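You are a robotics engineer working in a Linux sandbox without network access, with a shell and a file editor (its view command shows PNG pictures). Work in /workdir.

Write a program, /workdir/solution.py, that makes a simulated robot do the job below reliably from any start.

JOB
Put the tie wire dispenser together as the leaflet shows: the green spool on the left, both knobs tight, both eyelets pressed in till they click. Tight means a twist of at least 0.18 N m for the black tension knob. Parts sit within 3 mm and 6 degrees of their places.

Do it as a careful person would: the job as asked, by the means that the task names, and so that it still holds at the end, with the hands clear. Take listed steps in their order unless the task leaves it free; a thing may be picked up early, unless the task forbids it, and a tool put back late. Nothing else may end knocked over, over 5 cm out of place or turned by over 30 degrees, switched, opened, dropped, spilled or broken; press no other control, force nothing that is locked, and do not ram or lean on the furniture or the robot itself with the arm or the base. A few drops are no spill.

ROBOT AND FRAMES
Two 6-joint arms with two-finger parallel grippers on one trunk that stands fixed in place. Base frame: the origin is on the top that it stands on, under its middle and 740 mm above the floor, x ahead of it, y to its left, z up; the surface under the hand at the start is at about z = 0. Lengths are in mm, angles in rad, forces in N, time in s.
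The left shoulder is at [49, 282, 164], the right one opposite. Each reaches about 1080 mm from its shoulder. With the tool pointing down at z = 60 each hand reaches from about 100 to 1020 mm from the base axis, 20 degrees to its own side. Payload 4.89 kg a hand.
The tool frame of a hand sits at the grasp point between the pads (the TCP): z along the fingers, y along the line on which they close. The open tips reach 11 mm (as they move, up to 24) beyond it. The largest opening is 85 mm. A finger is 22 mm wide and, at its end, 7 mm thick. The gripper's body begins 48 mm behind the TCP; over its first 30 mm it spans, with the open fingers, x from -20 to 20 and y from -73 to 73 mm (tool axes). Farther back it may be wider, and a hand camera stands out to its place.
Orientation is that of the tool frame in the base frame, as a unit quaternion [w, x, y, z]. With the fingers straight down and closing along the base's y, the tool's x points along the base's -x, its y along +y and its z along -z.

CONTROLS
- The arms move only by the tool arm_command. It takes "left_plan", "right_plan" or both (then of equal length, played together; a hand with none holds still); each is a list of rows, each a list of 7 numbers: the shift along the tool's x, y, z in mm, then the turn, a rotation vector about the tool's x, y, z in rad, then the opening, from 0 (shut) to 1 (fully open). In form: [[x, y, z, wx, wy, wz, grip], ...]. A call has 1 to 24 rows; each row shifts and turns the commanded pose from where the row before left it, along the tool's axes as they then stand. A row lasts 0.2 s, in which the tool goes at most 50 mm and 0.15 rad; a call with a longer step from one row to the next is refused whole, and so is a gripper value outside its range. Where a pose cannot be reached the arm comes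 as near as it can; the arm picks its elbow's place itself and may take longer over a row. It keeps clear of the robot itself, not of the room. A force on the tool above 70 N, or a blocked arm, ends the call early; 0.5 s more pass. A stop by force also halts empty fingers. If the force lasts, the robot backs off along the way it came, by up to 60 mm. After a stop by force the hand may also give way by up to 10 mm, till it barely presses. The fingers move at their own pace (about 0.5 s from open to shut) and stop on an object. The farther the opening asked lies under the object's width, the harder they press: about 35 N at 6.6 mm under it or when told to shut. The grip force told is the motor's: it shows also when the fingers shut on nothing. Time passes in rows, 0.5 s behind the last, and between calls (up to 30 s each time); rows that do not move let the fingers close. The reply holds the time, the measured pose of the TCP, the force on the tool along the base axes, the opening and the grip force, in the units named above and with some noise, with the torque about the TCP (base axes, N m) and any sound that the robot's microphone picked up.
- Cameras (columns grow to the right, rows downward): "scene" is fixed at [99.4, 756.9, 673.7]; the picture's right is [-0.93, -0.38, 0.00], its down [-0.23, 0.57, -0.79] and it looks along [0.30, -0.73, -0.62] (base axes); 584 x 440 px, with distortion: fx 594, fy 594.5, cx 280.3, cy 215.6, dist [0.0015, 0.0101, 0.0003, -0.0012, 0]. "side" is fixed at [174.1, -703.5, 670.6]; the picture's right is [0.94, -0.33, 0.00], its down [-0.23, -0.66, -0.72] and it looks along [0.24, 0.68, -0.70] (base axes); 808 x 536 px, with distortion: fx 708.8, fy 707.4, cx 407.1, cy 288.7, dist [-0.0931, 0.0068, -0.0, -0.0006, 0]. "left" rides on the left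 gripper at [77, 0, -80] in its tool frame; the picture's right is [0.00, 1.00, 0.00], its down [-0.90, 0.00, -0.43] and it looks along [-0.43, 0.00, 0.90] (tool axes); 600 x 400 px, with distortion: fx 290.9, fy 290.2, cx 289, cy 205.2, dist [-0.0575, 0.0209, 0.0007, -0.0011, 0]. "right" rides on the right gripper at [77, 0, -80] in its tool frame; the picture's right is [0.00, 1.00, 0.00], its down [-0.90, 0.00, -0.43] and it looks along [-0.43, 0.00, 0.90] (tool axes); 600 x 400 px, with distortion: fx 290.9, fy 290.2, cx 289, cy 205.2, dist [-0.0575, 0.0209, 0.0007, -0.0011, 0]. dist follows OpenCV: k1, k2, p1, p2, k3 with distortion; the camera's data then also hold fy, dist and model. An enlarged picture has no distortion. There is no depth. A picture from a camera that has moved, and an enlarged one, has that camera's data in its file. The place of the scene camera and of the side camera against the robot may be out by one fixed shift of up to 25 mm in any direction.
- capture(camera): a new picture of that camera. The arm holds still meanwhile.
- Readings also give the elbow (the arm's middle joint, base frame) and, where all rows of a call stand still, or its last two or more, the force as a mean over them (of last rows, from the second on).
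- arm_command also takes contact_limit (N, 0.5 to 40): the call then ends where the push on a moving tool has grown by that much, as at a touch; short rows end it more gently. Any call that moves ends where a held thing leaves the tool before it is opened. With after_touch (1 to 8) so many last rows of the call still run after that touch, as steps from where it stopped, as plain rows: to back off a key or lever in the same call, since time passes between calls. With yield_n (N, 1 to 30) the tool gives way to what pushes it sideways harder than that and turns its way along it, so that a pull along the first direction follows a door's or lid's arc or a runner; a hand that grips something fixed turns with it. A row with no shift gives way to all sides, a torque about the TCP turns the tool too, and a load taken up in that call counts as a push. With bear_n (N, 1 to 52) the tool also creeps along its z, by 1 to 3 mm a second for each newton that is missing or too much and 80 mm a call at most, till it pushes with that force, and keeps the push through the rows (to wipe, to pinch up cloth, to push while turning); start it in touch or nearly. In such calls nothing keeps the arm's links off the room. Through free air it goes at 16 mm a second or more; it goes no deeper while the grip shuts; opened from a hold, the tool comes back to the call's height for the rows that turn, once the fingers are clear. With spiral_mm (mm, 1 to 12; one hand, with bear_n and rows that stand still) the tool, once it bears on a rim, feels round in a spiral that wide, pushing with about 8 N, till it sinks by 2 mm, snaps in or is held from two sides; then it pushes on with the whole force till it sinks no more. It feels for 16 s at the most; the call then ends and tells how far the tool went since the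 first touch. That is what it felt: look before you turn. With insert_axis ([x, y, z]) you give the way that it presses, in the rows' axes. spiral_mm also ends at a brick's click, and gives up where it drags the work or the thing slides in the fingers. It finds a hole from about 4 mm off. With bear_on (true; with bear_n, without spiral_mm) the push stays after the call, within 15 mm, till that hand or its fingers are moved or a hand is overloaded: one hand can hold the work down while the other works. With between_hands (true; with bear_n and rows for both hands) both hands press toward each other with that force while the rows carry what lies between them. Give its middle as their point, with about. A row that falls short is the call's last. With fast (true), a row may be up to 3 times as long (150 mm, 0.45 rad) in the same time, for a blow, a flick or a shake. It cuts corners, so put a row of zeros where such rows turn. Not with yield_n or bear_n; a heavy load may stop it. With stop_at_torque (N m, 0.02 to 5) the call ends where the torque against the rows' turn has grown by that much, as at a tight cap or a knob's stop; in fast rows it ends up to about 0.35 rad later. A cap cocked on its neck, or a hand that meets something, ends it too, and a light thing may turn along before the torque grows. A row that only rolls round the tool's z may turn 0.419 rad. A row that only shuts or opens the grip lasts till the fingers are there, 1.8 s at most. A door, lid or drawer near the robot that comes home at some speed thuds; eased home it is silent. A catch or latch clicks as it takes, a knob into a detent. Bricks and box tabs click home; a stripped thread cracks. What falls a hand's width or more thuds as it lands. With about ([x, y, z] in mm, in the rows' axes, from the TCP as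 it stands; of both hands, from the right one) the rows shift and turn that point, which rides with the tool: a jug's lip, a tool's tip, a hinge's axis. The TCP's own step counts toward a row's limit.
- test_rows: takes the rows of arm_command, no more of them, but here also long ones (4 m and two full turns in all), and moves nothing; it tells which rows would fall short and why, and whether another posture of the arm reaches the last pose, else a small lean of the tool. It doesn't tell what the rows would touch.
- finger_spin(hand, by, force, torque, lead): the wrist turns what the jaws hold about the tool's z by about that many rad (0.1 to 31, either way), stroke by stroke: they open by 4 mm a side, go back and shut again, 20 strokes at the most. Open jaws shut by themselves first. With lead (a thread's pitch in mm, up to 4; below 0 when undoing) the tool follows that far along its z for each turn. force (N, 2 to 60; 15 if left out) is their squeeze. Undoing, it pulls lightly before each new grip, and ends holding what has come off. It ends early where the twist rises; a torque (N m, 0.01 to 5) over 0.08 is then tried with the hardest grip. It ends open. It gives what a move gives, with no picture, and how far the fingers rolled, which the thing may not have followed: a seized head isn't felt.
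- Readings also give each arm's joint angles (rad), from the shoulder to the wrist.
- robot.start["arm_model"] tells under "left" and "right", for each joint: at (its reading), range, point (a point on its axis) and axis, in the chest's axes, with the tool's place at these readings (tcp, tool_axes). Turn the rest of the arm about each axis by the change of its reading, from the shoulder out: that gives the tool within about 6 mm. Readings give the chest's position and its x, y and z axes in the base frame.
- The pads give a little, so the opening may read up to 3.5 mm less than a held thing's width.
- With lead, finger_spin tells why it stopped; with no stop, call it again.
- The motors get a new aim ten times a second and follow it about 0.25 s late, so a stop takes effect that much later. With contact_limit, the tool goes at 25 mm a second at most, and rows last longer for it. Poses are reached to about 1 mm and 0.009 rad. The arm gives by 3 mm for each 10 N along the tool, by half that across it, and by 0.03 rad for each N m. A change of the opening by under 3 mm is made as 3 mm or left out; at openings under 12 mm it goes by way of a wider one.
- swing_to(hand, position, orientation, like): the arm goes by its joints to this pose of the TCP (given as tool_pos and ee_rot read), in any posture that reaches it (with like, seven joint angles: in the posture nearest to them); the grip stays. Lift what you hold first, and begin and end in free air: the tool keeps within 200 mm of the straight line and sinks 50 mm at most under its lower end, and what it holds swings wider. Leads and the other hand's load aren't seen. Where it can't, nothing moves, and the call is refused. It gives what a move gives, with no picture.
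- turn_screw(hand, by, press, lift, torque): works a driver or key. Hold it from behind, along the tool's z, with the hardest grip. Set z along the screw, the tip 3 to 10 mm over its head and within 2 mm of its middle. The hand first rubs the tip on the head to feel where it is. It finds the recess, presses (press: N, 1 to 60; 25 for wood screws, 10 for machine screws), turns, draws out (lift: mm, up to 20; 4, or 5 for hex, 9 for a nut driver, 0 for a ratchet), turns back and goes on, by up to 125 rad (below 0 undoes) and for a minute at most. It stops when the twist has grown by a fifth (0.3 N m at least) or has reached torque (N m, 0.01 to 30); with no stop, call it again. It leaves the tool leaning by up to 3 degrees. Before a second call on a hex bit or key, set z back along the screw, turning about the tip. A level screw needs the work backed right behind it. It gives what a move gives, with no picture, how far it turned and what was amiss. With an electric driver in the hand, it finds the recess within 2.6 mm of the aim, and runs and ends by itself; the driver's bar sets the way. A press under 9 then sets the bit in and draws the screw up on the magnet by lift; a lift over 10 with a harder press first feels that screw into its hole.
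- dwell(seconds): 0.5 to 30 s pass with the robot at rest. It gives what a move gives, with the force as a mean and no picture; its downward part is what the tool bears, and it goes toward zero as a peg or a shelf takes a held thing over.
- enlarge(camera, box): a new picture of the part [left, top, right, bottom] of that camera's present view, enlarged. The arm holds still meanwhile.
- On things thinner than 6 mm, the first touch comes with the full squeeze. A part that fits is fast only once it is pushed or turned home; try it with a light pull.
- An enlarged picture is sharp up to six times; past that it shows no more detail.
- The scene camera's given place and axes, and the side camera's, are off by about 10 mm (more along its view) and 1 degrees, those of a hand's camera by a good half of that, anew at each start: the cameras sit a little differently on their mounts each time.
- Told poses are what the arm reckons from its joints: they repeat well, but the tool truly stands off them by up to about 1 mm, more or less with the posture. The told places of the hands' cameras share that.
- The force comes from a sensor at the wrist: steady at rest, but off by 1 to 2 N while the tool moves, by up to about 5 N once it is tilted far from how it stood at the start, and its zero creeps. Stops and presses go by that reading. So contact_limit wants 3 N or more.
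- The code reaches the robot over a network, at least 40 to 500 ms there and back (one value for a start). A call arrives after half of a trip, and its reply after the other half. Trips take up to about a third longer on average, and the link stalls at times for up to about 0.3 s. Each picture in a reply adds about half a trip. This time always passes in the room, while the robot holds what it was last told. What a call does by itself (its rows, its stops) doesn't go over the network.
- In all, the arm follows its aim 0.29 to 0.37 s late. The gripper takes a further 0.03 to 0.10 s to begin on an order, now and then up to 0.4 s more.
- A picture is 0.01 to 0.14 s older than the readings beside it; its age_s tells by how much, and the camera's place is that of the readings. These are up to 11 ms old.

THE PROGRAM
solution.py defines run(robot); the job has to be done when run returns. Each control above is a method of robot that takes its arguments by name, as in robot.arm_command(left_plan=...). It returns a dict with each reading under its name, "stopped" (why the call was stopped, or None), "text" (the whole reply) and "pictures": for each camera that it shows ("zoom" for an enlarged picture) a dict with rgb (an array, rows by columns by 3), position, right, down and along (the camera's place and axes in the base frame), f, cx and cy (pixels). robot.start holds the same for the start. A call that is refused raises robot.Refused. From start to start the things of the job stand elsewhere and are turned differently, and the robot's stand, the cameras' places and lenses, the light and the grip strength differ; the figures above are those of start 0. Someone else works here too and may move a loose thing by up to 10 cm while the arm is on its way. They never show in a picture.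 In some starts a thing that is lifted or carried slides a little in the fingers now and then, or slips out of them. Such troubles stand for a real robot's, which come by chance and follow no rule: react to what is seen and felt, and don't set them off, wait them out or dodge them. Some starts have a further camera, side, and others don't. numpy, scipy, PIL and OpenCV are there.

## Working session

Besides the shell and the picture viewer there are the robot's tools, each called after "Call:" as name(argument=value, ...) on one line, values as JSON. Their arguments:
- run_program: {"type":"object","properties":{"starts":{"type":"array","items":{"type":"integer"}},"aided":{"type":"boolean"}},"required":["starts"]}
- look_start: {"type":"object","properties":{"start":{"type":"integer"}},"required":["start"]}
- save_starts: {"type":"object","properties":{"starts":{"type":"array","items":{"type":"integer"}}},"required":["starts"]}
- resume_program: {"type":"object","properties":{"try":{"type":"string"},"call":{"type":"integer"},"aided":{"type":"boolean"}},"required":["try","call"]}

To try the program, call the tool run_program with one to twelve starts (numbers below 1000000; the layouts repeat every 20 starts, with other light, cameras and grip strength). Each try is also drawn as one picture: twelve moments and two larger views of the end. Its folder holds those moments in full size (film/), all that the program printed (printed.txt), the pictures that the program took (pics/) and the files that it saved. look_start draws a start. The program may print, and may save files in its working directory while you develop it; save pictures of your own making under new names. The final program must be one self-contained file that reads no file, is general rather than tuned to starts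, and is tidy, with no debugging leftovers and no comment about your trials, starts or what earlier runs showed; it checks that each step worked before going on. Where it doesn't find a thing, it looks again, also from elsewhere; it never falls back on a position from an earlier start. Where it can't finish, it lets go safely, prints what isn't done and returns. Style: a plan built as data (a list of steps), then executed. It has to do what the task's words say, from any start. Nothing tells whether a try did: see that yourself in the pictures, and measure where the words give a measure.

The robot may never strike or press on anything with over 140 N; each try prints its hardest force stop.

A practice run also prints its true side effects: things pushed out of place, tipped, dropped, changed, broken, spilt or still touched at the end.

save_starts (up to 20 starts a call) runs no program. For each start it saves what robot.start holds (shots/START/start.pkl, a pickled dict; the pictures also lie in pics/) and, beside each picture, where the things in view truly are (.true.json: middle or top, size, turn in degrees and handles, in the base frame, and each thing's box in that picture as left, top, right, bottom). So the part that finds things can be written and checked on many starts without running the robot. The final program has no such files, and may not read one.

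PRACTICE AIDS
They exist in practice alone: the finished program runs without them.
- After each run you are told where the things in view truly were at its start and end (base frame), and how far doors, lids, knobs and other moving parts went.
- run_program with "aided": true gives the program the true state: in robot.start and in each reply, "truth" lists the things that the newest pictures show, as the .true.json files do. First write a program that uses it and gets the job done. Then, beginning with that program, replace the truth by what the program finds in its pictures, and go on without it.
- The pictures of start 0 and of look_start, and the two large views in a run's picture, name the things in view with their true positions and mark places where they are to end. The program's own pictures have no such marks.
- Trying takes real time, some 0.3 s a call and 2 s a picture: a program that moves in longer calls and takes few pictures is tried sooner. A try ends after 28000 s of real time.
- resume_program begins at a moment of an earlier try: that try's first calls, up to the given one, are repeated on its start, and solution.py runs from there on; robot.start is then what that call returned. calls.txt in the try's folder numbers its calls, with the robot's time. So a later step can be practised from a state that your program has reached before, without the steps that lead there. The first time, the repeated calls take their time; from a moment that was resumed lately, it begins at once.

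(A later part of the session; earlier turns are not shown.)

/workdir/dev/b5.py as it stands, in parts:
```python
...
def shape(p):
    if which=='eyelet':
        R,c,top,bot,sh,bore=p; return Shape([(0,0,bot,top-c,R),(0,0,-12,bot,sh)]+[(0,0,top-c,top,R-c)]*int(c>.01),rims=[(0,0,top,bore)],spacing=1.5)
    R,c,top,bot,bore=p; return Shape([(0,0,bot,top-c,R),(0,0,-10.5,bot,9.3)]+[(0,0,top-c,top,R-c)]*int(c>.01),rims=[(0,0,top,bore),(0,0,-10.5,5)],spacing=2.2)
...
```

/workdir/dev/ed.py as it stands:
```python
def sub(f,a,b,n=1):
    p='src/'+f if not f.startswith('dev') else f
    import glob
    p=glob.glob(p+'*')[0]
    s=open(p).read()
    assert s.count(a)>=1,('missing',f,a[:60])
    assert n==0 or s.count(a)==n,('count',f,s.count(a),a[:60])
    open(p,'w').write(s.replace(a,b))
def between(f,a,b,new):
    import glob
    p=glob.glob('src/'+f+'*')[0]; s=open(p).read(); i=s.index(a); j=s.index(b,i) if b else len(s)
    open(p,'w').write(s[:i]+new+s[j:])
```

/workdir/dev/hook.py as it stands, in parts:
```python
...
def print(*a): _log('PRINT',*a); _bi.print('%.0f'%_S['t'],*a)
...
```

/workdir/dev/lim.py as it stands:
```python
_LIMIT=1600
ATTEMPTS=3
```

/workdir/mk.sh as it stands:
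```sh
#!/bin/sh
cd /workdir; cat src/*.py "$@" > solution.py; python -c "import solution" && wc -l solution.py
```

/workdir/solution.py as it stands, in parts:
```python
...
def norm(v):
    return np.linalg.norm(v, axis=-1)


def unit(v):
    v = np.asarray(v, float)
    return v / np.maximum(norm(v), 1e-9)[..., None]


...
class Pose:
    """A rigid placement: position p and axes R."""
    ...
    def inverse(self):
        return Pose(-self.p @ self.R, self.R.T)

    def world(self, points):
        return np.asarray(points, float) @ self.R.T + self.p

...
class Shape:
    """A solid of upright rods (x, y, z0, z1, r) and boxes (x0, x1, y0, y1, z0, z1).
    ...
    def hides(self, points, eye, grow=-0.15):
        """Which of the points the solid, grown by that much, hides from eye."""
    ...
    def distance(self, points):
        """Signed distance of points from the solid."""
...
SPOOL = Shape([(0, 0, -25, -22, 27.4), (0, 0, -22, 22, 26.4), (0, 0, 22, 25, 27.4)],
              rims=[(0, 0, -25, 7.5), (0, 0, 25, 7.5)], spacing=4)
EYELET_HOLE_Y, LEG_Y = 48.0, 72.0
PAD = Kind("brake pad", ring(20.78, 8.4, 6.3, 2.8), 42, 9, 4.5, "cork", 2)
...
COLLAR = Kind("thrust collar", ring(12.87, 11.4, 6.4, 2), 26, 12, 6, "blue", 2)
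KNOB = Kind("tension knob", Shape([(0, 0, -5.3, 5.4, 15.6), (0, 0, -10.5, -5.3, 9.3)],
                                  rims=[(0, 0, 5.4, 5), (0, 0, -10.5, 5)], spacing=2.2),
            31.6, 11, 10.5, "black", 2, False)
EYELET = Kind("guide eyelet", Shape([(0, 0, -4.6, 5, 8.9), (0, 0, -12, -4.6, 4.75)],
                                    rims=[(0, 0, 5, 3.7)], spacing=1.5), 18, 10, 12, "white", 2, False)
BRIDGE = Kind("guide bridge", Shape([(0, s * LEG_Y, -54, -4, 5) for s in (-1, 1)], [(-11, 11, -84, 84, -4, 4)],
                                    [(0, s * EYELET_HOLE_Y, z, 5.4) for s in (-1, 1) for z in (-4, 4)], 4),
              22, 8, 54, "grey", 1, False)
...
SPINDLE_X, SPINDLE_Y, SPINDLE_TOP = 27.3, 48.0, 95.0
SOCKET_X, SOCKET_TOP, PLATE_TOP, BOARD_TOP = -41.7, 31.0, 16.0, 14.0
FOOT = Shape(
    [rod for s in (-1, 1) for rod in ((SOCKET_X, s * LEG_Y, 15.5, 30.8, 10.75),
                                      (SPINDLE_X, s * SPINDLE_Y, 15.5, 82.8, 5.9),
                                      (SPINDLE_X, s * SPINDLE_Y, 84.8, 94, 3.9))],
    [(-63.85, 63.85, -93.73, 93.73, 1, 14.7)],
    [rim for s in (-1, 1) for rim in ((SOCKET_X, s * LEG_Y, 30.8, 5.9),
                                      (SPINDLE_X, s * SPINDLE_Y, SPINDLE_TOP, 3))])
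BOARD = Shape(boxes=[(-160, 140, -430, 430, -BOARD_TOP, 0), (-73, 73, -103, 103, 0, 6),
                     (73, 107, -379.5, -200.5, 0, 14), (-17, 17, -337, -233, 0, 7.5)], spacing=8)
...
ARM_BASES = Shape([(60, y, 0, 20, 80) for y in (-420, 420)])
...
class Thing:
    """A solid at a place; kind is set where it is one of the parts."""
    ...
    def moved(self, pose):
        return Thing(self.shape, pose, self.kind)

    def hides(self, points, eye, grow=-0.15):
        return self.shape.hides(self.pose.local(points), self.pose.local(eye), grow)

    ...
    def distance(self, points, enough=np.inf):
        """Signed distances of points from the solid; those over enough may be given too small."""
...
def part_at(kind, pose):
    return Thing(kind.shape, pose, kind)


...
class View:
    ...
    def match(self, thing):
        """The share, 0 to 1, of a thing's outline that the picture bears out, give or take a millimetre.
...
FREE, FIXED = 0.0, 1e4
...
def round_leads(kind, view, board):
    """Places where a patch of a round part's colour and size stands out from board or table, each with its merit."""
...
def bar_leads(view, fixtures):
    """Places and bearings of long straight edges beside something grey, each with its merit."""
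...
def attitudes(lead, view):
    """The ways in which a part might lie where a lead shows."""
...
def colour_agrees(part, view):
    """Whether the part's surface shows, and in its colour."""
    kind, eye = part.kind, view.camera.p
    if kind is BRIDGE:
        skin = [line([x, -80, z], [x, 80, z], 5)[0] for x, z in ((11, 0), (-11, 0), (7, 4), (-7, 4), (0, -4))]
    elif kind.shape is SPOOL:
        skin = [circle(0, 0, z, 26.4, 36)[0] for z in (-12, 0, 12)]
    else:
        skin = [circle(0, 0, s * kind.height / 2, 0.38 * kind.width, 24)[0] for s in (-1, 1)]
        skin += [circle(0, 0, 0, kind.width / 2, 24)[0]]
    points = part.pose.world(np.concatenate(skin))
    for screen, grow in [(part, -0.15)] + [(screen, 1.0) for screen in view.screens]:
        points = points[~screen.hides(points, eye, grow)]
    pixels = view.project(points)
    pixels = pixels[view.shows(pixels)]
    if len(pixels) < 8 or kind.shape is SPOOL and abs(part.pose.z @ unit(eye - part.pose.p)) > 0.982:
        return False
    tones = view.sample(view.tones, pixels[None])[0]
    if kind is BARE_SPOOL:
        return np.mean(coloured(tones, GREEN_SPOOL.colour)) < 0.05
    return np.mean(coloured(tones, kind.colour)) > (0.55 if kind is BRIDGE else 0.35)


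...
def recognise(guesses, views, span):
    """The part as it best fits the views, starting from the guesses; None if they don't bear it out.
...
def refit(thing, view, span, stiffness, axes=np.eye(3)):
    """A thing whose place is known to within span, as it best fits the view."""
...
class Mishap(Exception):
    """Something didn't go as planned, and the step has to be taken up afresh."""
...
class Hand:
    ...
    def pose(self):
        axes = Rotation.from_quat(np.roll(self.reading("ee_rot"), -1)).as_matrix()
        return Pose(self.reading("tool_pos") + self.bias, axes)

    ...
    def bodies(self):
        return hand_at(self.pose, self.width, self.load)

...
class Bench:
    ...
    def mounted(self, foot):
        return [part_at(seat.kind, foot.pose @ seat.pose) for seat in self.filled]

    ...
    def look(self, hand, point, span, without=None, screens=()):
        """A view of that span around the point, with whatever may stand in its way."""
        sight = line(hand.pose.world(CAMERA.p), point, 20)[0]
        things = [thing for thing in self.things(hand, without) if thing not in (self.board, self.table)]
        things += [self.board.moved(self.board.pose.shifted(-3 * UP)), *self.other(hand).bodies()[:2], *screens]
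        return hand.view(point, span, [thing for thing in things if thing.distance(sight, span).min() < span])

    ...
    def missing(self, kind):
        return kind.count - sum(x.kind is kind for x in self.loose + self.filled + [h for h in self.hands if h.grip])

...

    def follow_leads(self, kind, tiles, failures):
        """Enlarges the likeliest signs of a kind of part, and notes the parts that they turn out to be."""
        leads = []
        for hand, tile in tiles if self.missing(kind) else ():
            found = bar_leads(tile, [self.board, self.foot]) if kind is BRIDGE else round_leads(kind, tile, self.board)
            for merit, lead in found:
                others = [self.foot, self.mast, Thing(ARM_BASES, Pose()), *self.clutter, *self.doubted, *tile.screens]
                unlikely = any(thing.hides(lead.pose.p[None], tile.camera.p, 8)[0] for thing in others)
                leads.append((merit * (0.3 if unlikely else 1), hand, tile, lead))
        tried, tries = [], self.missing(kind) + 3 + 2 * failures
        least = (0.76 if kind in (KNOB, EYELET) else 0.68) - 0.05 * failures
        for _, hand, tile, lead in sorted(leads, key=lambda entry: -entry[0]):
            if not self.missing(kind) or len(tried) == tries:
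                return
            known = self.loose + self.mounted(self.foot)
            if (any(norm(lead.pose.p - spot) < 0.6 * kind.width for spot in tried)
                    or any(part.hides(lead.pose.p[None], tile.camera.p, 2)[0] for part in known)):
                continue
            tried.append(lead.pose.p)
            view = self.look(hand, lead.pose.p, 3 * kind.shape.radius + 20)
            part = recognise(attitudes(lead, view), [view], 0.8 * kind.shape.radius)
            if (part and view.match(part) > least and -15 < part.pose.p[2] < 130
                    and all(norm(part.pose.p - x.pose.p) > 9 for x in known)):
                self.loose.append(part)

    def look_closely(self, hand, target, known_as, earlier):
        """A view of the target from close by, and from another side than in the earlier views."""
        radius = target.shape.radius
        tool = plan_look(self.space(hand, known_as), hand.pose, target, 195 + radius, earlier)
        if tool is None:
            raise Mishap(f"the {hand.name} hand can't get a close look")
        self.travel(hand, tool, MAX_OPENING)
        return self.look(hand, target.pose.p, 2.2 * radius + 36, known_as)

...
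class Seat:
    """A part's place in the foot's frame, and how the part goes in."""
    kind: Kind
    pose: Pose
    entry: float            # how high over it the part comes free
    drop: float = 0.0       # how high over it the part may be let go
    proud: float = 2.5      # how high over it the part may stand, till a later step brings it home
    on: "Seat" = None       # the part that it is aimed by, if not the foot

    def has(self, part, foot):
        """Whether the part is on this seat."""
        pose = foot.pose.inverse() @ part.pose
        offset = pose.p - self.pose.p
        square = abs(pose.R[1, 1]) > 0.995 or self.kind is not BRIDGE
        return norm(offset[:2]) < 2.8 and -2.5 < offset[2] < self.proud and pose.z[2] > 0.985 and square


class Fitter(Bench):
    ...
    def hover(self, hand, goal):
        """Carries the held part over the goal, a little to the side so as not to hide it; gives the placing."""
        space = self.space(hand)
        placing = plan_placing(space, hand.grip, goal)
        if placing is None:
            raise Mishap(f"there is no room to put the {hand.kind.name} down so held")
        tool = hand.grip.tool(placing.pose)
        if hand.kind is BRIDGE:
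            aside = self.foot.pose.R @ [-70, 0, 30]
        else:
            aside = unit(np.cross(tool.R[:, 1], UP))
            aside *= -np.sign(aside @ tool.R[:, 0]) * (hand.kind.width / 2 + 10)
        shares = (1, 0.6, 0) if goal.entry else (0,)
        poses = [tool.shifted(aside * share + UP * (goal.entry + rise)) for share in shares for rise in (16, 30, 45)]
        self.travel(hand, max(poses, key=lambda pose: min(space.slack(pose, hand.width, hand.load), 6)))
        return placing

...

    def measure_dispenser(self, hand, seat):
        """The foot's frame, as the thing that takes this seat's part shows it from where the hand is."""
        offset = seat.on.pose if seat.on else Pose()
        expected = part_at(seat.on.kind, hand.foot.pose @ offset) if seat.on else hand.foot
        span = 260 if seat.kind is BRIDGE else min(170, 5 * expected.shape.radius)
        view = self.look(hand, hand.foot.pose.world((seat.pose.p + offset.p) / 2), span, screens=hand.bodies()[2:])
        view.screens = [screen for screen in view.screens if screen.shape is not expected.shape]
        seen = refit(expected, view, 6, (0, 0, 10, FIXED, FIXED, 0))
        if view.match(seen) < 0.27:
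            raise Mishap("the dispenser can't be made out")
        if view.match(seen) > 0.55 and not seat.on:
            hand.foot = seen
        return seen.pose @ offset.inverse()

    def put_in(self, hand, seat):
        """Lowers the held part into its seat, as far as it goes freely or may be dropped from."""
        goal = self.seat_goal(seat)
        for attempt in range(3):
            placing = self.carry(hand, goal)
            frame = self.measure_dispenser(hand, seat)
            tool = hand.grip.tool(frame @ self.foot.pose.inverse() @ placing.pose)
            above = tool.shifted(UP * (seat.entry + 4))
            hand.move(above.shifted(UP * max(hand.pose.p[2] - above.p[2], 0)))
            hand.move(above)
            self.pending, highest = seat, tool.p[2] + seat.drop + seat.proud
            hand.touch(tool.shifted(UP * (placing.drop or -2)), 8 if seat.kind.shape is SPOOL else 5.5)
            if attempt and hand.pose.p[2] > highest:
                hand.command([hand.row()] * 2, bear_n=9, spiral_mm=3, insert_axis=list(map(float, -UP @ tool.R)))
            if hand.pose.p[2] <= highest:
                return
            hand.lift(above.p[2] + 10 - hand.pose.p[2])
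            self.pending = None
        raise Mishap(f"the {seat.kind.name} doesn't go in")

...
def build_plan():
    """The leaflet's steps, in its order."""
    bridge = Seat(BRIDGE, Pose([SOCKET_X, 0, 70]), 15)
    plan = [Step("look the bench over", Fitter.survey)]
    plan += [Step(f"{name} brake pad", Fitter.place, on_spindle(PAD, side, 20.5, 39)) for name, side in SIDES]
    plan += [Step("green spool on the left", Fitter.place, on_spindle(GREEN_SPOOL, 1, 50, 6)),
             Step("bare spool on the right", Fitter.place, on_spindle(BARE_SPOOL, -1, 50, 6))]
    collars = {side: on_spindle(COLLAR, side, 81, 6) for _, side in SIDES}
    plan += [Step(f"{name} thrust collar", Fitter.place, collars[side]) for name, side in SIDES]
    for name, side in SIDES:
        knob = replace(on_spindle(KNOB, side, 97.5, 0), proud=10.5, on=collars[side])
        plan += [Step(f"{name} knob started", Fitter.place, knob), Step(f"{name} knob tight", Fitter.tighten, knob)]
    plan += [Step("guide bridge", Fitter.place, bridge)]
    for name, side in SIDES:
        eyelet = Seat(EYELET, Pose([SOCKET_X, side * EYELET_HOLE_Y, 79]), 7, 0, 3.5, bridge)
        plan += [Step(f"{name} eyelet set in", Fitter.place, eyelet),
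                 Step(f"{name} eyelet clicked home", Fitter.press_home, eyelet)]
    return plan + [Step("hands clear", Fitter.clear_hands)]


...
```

View /workdir/v/m.jpg

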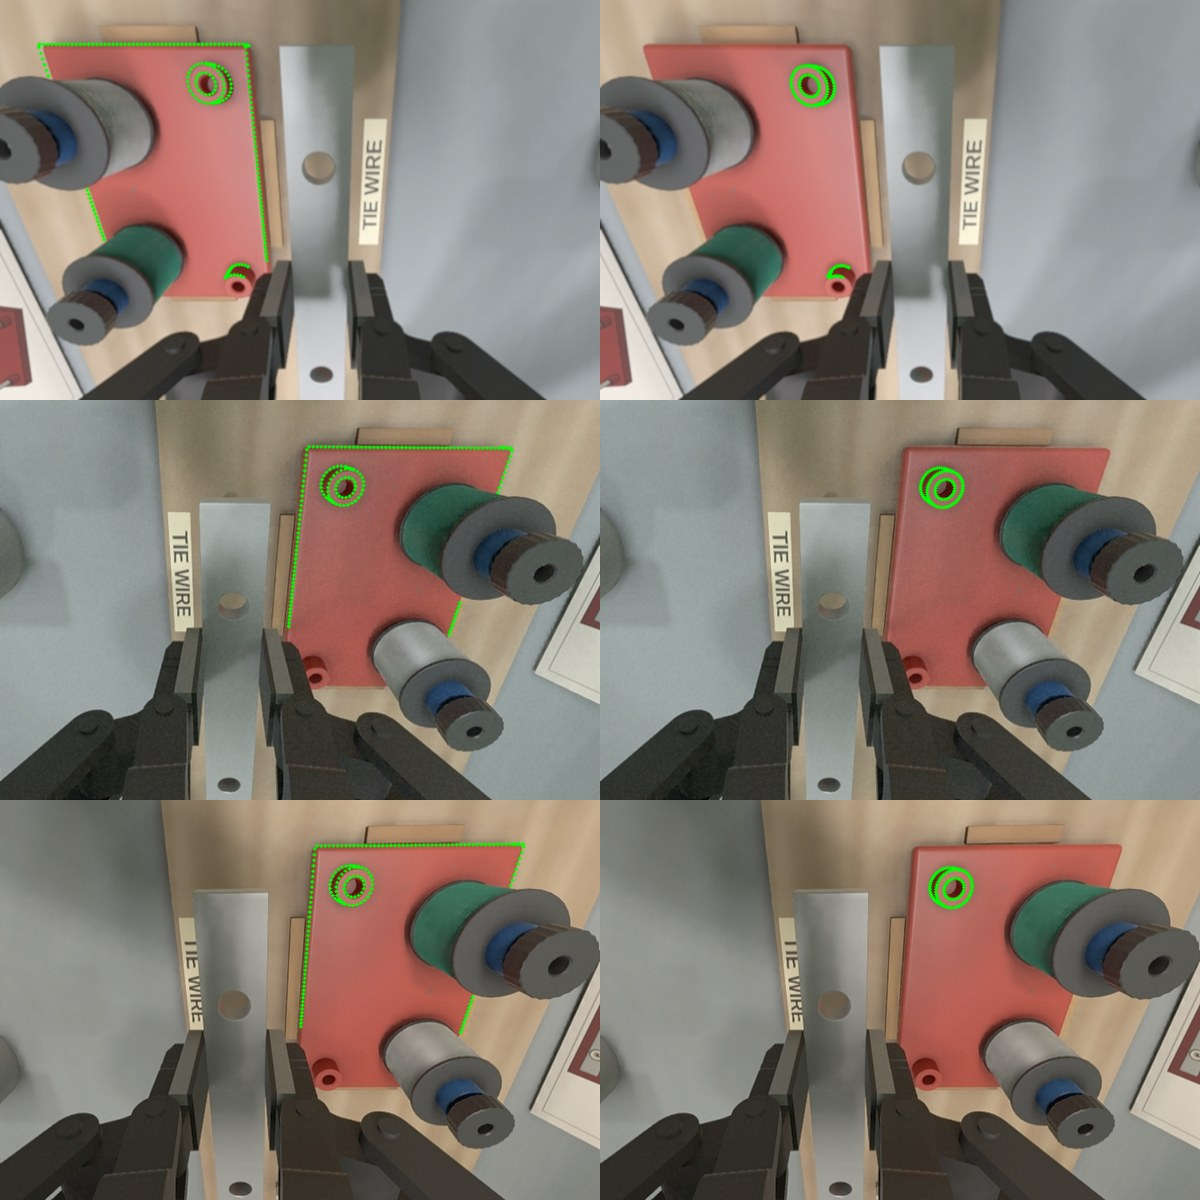

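```bash
cd /workdir && cat > /tmp/e.py <<'EOF'
exec(open('dev/ed.py').read())
sub('20','''BOARD = Shape(boxes=[(-160''','''SOCKETS = Shape(FOOT.rods[::3], rims=[(SOCKET_X, s * LEG_Y, 30.8, 5.9) for s in (-1, 1)], spacing=1.5)
BOARD = Shape(boxes=[(-160''')
sub('20','''SOCKET_X, SOCKET_TOP, PLATE_TOP, BOARD_TOP = -41.7, 31.0, 16.0, 14.0''','''SOCKET_X, BOARD_TOP = -41.7, 14.0''')
sub('60','''    on: "Seat" = None       # the part that it is aimed by, if not the foot
''','''    guide: Thing = Thing(FOOT, Pose())      # what it is aimed by
''')
between('60','''    def measure_dispenser''','''    def put_in''','''    def measure_dispenser(self, hand, seat):
        """The foot's frame, as the thing that takes this seat's part shows it from where the hand is."""
        expected = seat.guide.moved(hand.foot.pose @ seat.guide.pose)
        middle = hand.foot.pose.world((seat.pose.p + seat.guide.pose.p) / 2)
        span = 260 if seat.kind is BRIDGE else min(170, 5 * expected.shape.radius)
        view = self.look(hand, middle, span, screens=hand.bodies()[2:])
        view.screens = [screen for screen in view.screens if screen.distance(expected.points).max() > 1]
        seen = refit(expected, view, 6, (0, 0, 10, FIXED, FIXED, 0))
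        if view.match(seen) < 0.27:
            raise Mishap("the dispenser can't be made out")
        if view.match(seen) > 0.55 and seen.shape is FOOT:
            hand.foot = seen
        return seen.pose @ seat.guide.pose.inverse()

''')
sub('60','[-70, 0, 30]','[-90, 0, 30]')
sub('70','''    bridge = Seat(BRIDGE, Pose([SOCKET_X, 0, 70]), 15)''','''    bridge = Seat(BRIDGE, Pose([SOCKET_X, 0, 70]), 15, guide=Thing(SOCKETS, Pose()))''')
sub('70','proud=10.5, on=collars[side])','proud=10.5, guide=part_at(COLLAR, collars[side].pose))')
sub('70','7, 0, 3.5, bridge)','7, 0, 3.5, part_at(BRIDGE, bridge.pose))')
sub('35','''    if len(pixels) < 8 or kind.shape is SPOOL and abs(part.pose.z @ unit(eye - part.pose.p)) > 0.982:
        return False
''','''    facing = abs(part.pose.z @ unit(eye - part.pose.p))
    if len(pixels) < 8 or kind.shape is SPOOL and facing > 0.982 or kind is PAD and facing < 0.35:
        return False
''')
between('55','''    def follow_leads''','''    def look_closely''','''    def follow_leads(self, kind, tiles, failures):
        """Enlarges the likeliest signs of a kind of part, and notes the parts that they turn out to be."""
        leads = []
        for hand, tile in tiles if self.missing(kind) else ():
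            fixtures = [self.foot, self.mast, Thing(ARM_BASES, Pose()), *self.clutter, *tile.screens]
            found = bar_leads(tile, [self.board, self.foot]) if kind is BRIDGE else round_leads(kind, tile, self.board)
            for merit, lead in found:
                unlikely = any(thing.hides(lead.pose.p[None], tile.camera.p, 8)[0] for thing in fixtures)
                leads.append((merit * (0.3 if unlikely else 1), 0.2 * unlikely, hand, tile, lead))
        tried, tries = [], self.missing(kind) + 3 + 2 * failures
        least = {KNOB: 0.76, EYELET: 0.76, BRIDGE: 0.62}.get(kind, 0.68) - 0.05 * failures
        for _, doubt, hand, tile, lead in sorted(leads, key=lambda entry: -entry[0]):
            if not self.missing(kind) or len(tried) == tries:
                return
            known = self.loose + self.mounted(self.foot)
            if (any(norm(lead.pose.p - spot) < 0.6 * kind.width for spot in tried)
                    or any(part.hides(lead.pose.p[None], tile.camera.p, 2)[0] for part in known)):
                continue
            tried.append(lead.pose.p)
            view = self.look(hand, lead.pose.p, 3 * kind.shape.radius + 20)
            part = recognise(attitudes(lead, view), [view], 0.8 * kind.shape.radius)
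            if part and -15 < part.pose.p[2] < 130 and all(norm(part.pose.p - x.pose.p) > 9 for x in known):
                doubt += 0.1 * sum(x.kind is kind and x.distance(part.points).max() < 15 for x in self.doubted)
                if view.match(part) > least + doubt:
                    self.loose.append(part)

''')
EOF
python /tmp/e.py && grep -n "SOCKET_TOP\|PLATE_TOP" src/*.py; printf '_LIMIT=2200\n' > dev/lim.py; ./mk.sh dev/hook.py dev/lim.py; python -c "
import solution as s
print(s.SOCKETS.rods); print([x.name for x in s.build_plan()])"; cat src/45_planning.py
```

```text
2075 solution.py
[[-41.7 -72.   15.5  30.8  10.8]
 [-41.7  72.   15.5  30.8  10.8]]
['look the bench over', 'left brake pad', 'right brake pad', 'green spool on the left', 'bare spool on the right', 'left thrust collar', 'right thrust collar', 'left knob started', 'left knob tight', 'right knob started', 'right knob tight', 'guide bridge', 'left eyelet set in', 'left eyelet clicked home', 'right eyelet set in', 'right eyelet clicked home', 'hands clear']


# ---------------------------------------------------------------------------
# Choosing grips and poses
# ---------------------------------------------------------------------------
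MAX_LEAN = np.radians(62)       # of the tool from straight down
APPROACH = 60.0                 # from where the hand takes its last look to where it grips
YAWS = np.arange(24) * np.pi / 12
NEXT_FACE = {"bottom": "side", "side": "top"}


@dataclass(frozen=True, eq=False)
class Grip:
    """A way to hold a part: from which face, tilted by how much about the closing line, and the part in the tool."""
    face: str
    tilt: float
    width: float
    held: Pose
    cost: float

    def tool(self, part_pose):
        return part_pose @ self.held.inverse()


@dataclass(eq=False)
class Goal:
    """Poses, any of which will do for a part; how high over them it comes free, and how far it may be dropped."""
    poses: list
    entry: float
    drop: float
    roll: float = None      # of the wrist, if one is wished


OTHER_HAND, ELSEWHERE = Goal([], 0, 0), Goal([], 0, 0)


@dataclass(eq=False)
class Placing:
    """A pose chosen from a goal, and how high over it the part is let go."""
    pose: Pose
    drop: float
    cost: float


@dataclass(eq=False)
class Pick:
    """How a hand takes a part, and where it brings it."""
    hand: object
    part: Thing
    grip: Grip
    opening: float
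    goal: Goal
    cost: float


def grips_across(face, frame, width, height, tilt, sideways, depths, cost=0.0):
    """Grips, the best first, on a body whose height runs along the frame's z and whose width along its y."""
    axes = downward(0, tilt).T
    touching = np.linspace(-height / 2, height / 2, 41)[:, None] * axes[:, 2]
    errors = np.array([(0.7, 0, 0), (-0.7, 0, 0), (0, 0, 0.7)])[:, None]
    grips = []
    for x, depth in itertools.product(sideways, depths):
        points = touching + [x, 0, -depth] + errors
        on_pad = (np.abs(points[..., 0]) < PAD_HALF) & (points[..., 2] < 0) & (points[..., 2] > -PAD_LENGTH)
        cover = on_pad.mean(1).min() * height
        if cover > max(3.8, 0.3 * height):
            thinness = max(0, 1 - cover / min(0.8 * height, 26)) + 0.4 * max(0, 1 - (depth + cover * abs(np.cos(tilt)) / 2) / 6)
            grips.append(Grip(face, tilt, width, Pose([x, 0, tip(width) - depth], axes) @ frame.inverse(),
                              cost + 3 * thinness + 0.02 * abs(x) + 0.005 * depth))
    return sorted(grips, key=lambda grip: grip.cost)


@lru_cache(None)
def grip_families(kind):
    """All grips on a kind of part, grouped by how the part is turned in the tool."""
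    if kind is BRIDGE:
        faces = [("top", 0, 22, 8), ("side", 1, 8, 22), ("side", -1, 8, 22), ("bottom", 2, 22, 8)]
        families = [grips_across(face, Pose([0, station, 0], rot(Y_AXIS * quarters * np.pi / 2) @ rot(UP * np.pi / 2)),
                                 width, height, tilt, [0], (8, 6, 4, 2.5, 1, -1), (station / 40) ** 2)
                    for face, quarters, width, height in faces for station in (0, -25, 25, -45, 45)
                    for tilt in np.radians([0, -20, 20, -40, 40])]
    else:
        flush = kind.height / 2 - 1.5
        families = [grips_across("top", Pose(), kind.width, kind.height, np.radians(degrees),
                                 (0, -4, 4, -6.5, 6.5, -8.5, 8.5) if degrees else [0],
                                 (12, 7, 2, -4, -9) if kind.shape is SPOOL else
                                 flush + np.array([0, -1, -2, -3] + [1.5, 3, 5] * (degrees != 0)))
                    for degrees in range(-165, 181, 15) if abs(degrees) <= 90 or not kind.reversible]
    return [family for family in families if family]


def same_placements(part):
    """The poses that the part's symmetry makes one and the same."""
    if part.kind is BRIDGE:
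        return [part.pose @ Pose(R=rot(UP * yaw)) for yaw in (0, np.pi)]
    axis = part.pose.z
    axes = rot(UP * np.arctan2(axis[1], axis[0])) @ rot(Y_AXIS * angle(axis, UP))
    flips = (0, np.pi) if part.kind.reversible else (0,)
    return [Pose(part.pose.p, axes @ rot(Y_AXIS * flip) @ rot(UP * yaw)) for flip in flips for yaw in YAWS]


def awkwardness(arm, tool, roll=0.0):
    """A cost for how the arm stands at this pose; infinite where it can't."""
    lean = np.arccos(np.clip(-tool.z[2], -1, 1))
    q = arm.joints(tool) if lean < MAX_LEAN else None
    if q is None:
        return np.inf
    return 1.5 * lean ** 2 + 0.08 * (q[5] - roll) ** 2 + 8 * max(0, q[2] - 2.65) + 3 * max(0, abs(q[0]) - 1.1)


def cheapest(options, work_out):
    """The cheapest result of work_out over (least cost, *arguments) options, trying as few as it can."""
    best = None
    for least, *arguments in sorted(options, key=lambda option: option[0]):
        if least > (best.cost - 0.05 if best else 1e3):
            break
        result = work_out(least, *arguments)
        if result and (best is None or result.cost < best.cost):
            best = result
    return best


def plan_placing(space, grip, goal):
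    """The best way to bring a part, so held, straight down to the goal; None if there is none."""
    def slack(pose, rise):
        tool = grip.tool(pose).shifted(UP * rise)
        return min(space.slack(tool, opening) for opening in (grip.width, grip.width + 14))

    def work_out(cost, pose):
        if any(slack(pose, rise) < 0 for rise in np.linspace(goal.drop, goal.entry + 30, 4)):
            return None
        return Placing(pose, goal.drop, cost + 0.15 * max(0, 6 - slack(pose, goal.drop + 6)))

    weight = 1 if goal.roll is None else 5
    best = cheapest([(weight * awkwardness(space.arm, grip.tool(pose), goal.roll or 0), pose) for pose in goal.poses],
                    work_out)
    while best and best.drop > 0 and slack(best.pose, max(best.drop - 3, 0)) >= 0:
        best.drop = max(best.drop - 3, 0)
    return best


def fingertip_gaps(space, tools, openings, spread):
    """For each pose of the tool, the least gap of its fingertips if they come down that far off to any side."""
    tips = np.vstack([shape.points[shape.points[:, 2] > tip(opening) - 7]
                      for opening in openings for shape in [fingers(round(opening))]])
    points = np.array([tool.world(tips) for tool in tools])[:, None]
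    points = points + spread * np.array([X_AXIS, -X_AXIS, Y_AXIS, -Y_AXIS])[:, None]
    return np.min([thing.distance(points, 5).min((1, 2)) for thing in space.things
                   if thing.distance(tools[0].p[None], 90)[0] < 90] + [np.full(len(tools), 5)], axis=0)


def clear_grips(space, part, family):
    """Grips of a family for which there is room, the best first, with the opening to come in with and the cost."""
    tools = [grip.tool(part.pose) for grip in family]
    if space.slack(tools[0].shifted(-tools[0].z * 20), family[0].width, None, 0.05) < -12:
        return
    options, failures = [], 0
    for play, spread, cost in ((18, 5, 0), (14, 1.5, 0.8), (8, 0.5, 2)):
        opening = family[0].width + play
        gaps = fingertip_gaps(space, tools, (family[0].width, opening), spread)
        options += [(grip.cost + cost, grip, tool, opening)
                    for grip, tool, gap in zip(family, tools, gaps) if gap >= FINGER_MARGIN]
    for cost, grip, tool, opening in sorted(options, key=lambda option: option[0]):
        if (min(body.gap(part, 3) for body in hand_at(tool, opening)) > 2.5 and space.slack(tool, grip.width) >= 0
                and all(space.slack(tool.shifted(-tool.z * back), opening) >= 0 for back in (0, 20, 40, APPROACH))
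                and space.slack(tool.shifted(UP * 40), grip.width) >= 0):
            yield grip, opening, cost
        elif (failures := failures + 1) == 6:
            return


def plan_pick(spaces, part, goals_for):
    """The best way for one of the hands to take the part; None if there is none.

    spaces gives each hand's space and cost; goals_for(grip) where a grip could bring the part, and at what cost.
    """
    @lru_cache(None)
    def can_reach(hand, grip, goal):
        if goal is OTHER_HAND:
            return passing_grip(grip)
        return goal is ELSEWHERE or plan_placing(spaces[hand][0], grip, goal)

    def work_out(least, hand, family, pose, goal):
        for grip, opening, cost in itertools.islice(clear_grips(spaces[hand][0], part.moved(pose), family), 8):
            if can_reach(hand, grip, goal):
                return Pick(hand, part.moved(pose), grip, opening, goal, least - family[0].cost + cost)
        return None

    options = []
    for family, pose in itertools.product(grip_families(part.kind), same_placements(part)):
        for hand, (space, hand_cost) in spaces.items():
            least = hand_cost + family[0].cost + awkwardness(space.arm, family[0].tool(pose))
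            options += [(least + cost, hand, family, pose, goal) for goal, cost in goals_for(family[0])]
    return cheapest(options, work_out)


def lies_open(space, part):
    """Whether the hand could come at a round part, so placed, from within 45 degrees of its axis."""
    axis = part.pose.z
    for axis in (axis, -axis) if part.kind.reversible else (axis,):
        yaw, lean = np.arctan2(axis[1], axis[0]), np.clip(angle(axis, UP) - np.pi / 4, 0, MAX_LEAN)
        for axes in (downward(yaw, lean), downward(yaw + np.pi, -lean)):
            tool = Pose(part.pose.p, axes)
            if all(space.slack(tool.shifted(-tool.z * back), part.kind.width) > 5 for back in (50, APPROACH + 30)):
                return True
    return False


def passing_grip(giving):
    """The grip in which the other hand can take the bridge over, with the bridge in that hand; None if none."""
    giver = hand_at(giving.held.inverse(), giving.width + 12)
    options = []
    for family in grip_families(BRIDGE):
        if family[0].tilt == 0 and family[0].face == NEXT_FACE.get(giving.face):
            for yaw in (0, np.pi):
                grip = replace(family[0], held=family[0].held @ Pose(R=rot(UP * yaw)))
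                tool = grip.held.inverse()
                if all(a.gap(b, 8) > 6 for back in (0, 30) for opening in (grip.width, grip.width + 18)
                       for a in hand_at(tool.shifted(-tool.z * back), opening) for b in giver):
                    options.append(grip)
    return min(options, key=lambda grip: grip.cost, default=None)


def plan_passing(giver_space, taker_space, giving, taking):
    """A pose in the air at which both hands can hold the bridge; None if there is none."""
    level = turn_onto(unit(giving.held.inverse().z + taking.held.inverse().z), -UP)
    poses = [Pose([x, y, 250], rot(UP * yaw) @ level) for x in (300, 370) for y in (-150, 0, 150) for yaw in YAWS]

    def work_out(least, pose):
        given, taken = giving.tool(pose), taking.tool(pose)
        load = part_at(BRIDGE, giving.held)
        giver_balls = giver_space.arm.chain(giver_space.arm.joints(given))[1]
        shared = Space(taker_space.arm, taker_space.things, giver_balls)
        if all(giver_space.slack(given.shifted(-given.z * back), 40, load) >= TRAVEL_SLACK
               and shared.slack(taken.shifted(-taken.z * back), 40) >= 5 for back in (0, APPROACH + 20)):
            return Placing(pose, 0, least)
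        return None

    def cost(pose):
        """Lowest where each hand comes from its own side."""
        return sum(awkwardness(space.arm, grip.tool(pose)) + 2 * space.arm.side * grip.tool(pose).z[1]
                   for space, grip in ((giver_space, giving), (taker_space, taking)))

    return cheapest([(cost(pose), pose) for pose in poses], work_out)


def aimed(point, distance, axes):
    """The pose of the tool, with these axes, whose camera looks at the point from that distance."""
    return Pose(point - axes @ (CAMERA.p + CAMERA.z * distance), axes)


def plan_look(space, present, target, distance, earlier):
    """A nearby pose from which the camera sees the target, and from another side than in the earlier views."""
    def work_out(cost, tool):
        eye = tool.world(CAMERA.p)
        if space.slack(tool, MAX_OPENING) < TRAVEL_SLACK:
            return None
        hidden = np.any([thing.hides(target.points, eye, -2) for thing in space.things], axis=0).mean()
        return Placing(tool, 0, cost + 8 * hidden)

    point, now = target.pose.p, space.arm.joints(present, 0.1)
    options = []
    for yaw, pitch, farther in itertools.product(YAWS[::2], (-0.25, 0, 0.25, CAMERA_PITCH, 0.7), (0, 90)):
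        tool = aimed(point, distance + farther, downward(yaw, pitch))
        q = space.arm.joints(tool)
        parallax = min([angle(tool.R @ CAMERA.z, point - view.camera.p) for view in earlier] + [0.58])
        if q is not None and parallax > 0.2:
            options.append((np.abs(q - (q if now is None else now)).sum() + awkwardness(space.arm, tool)
                            + farther / 30 + 25 * (0.58 - parallax), tool))
    best = cheapest(options, work_out)
    return best and best.pose
```

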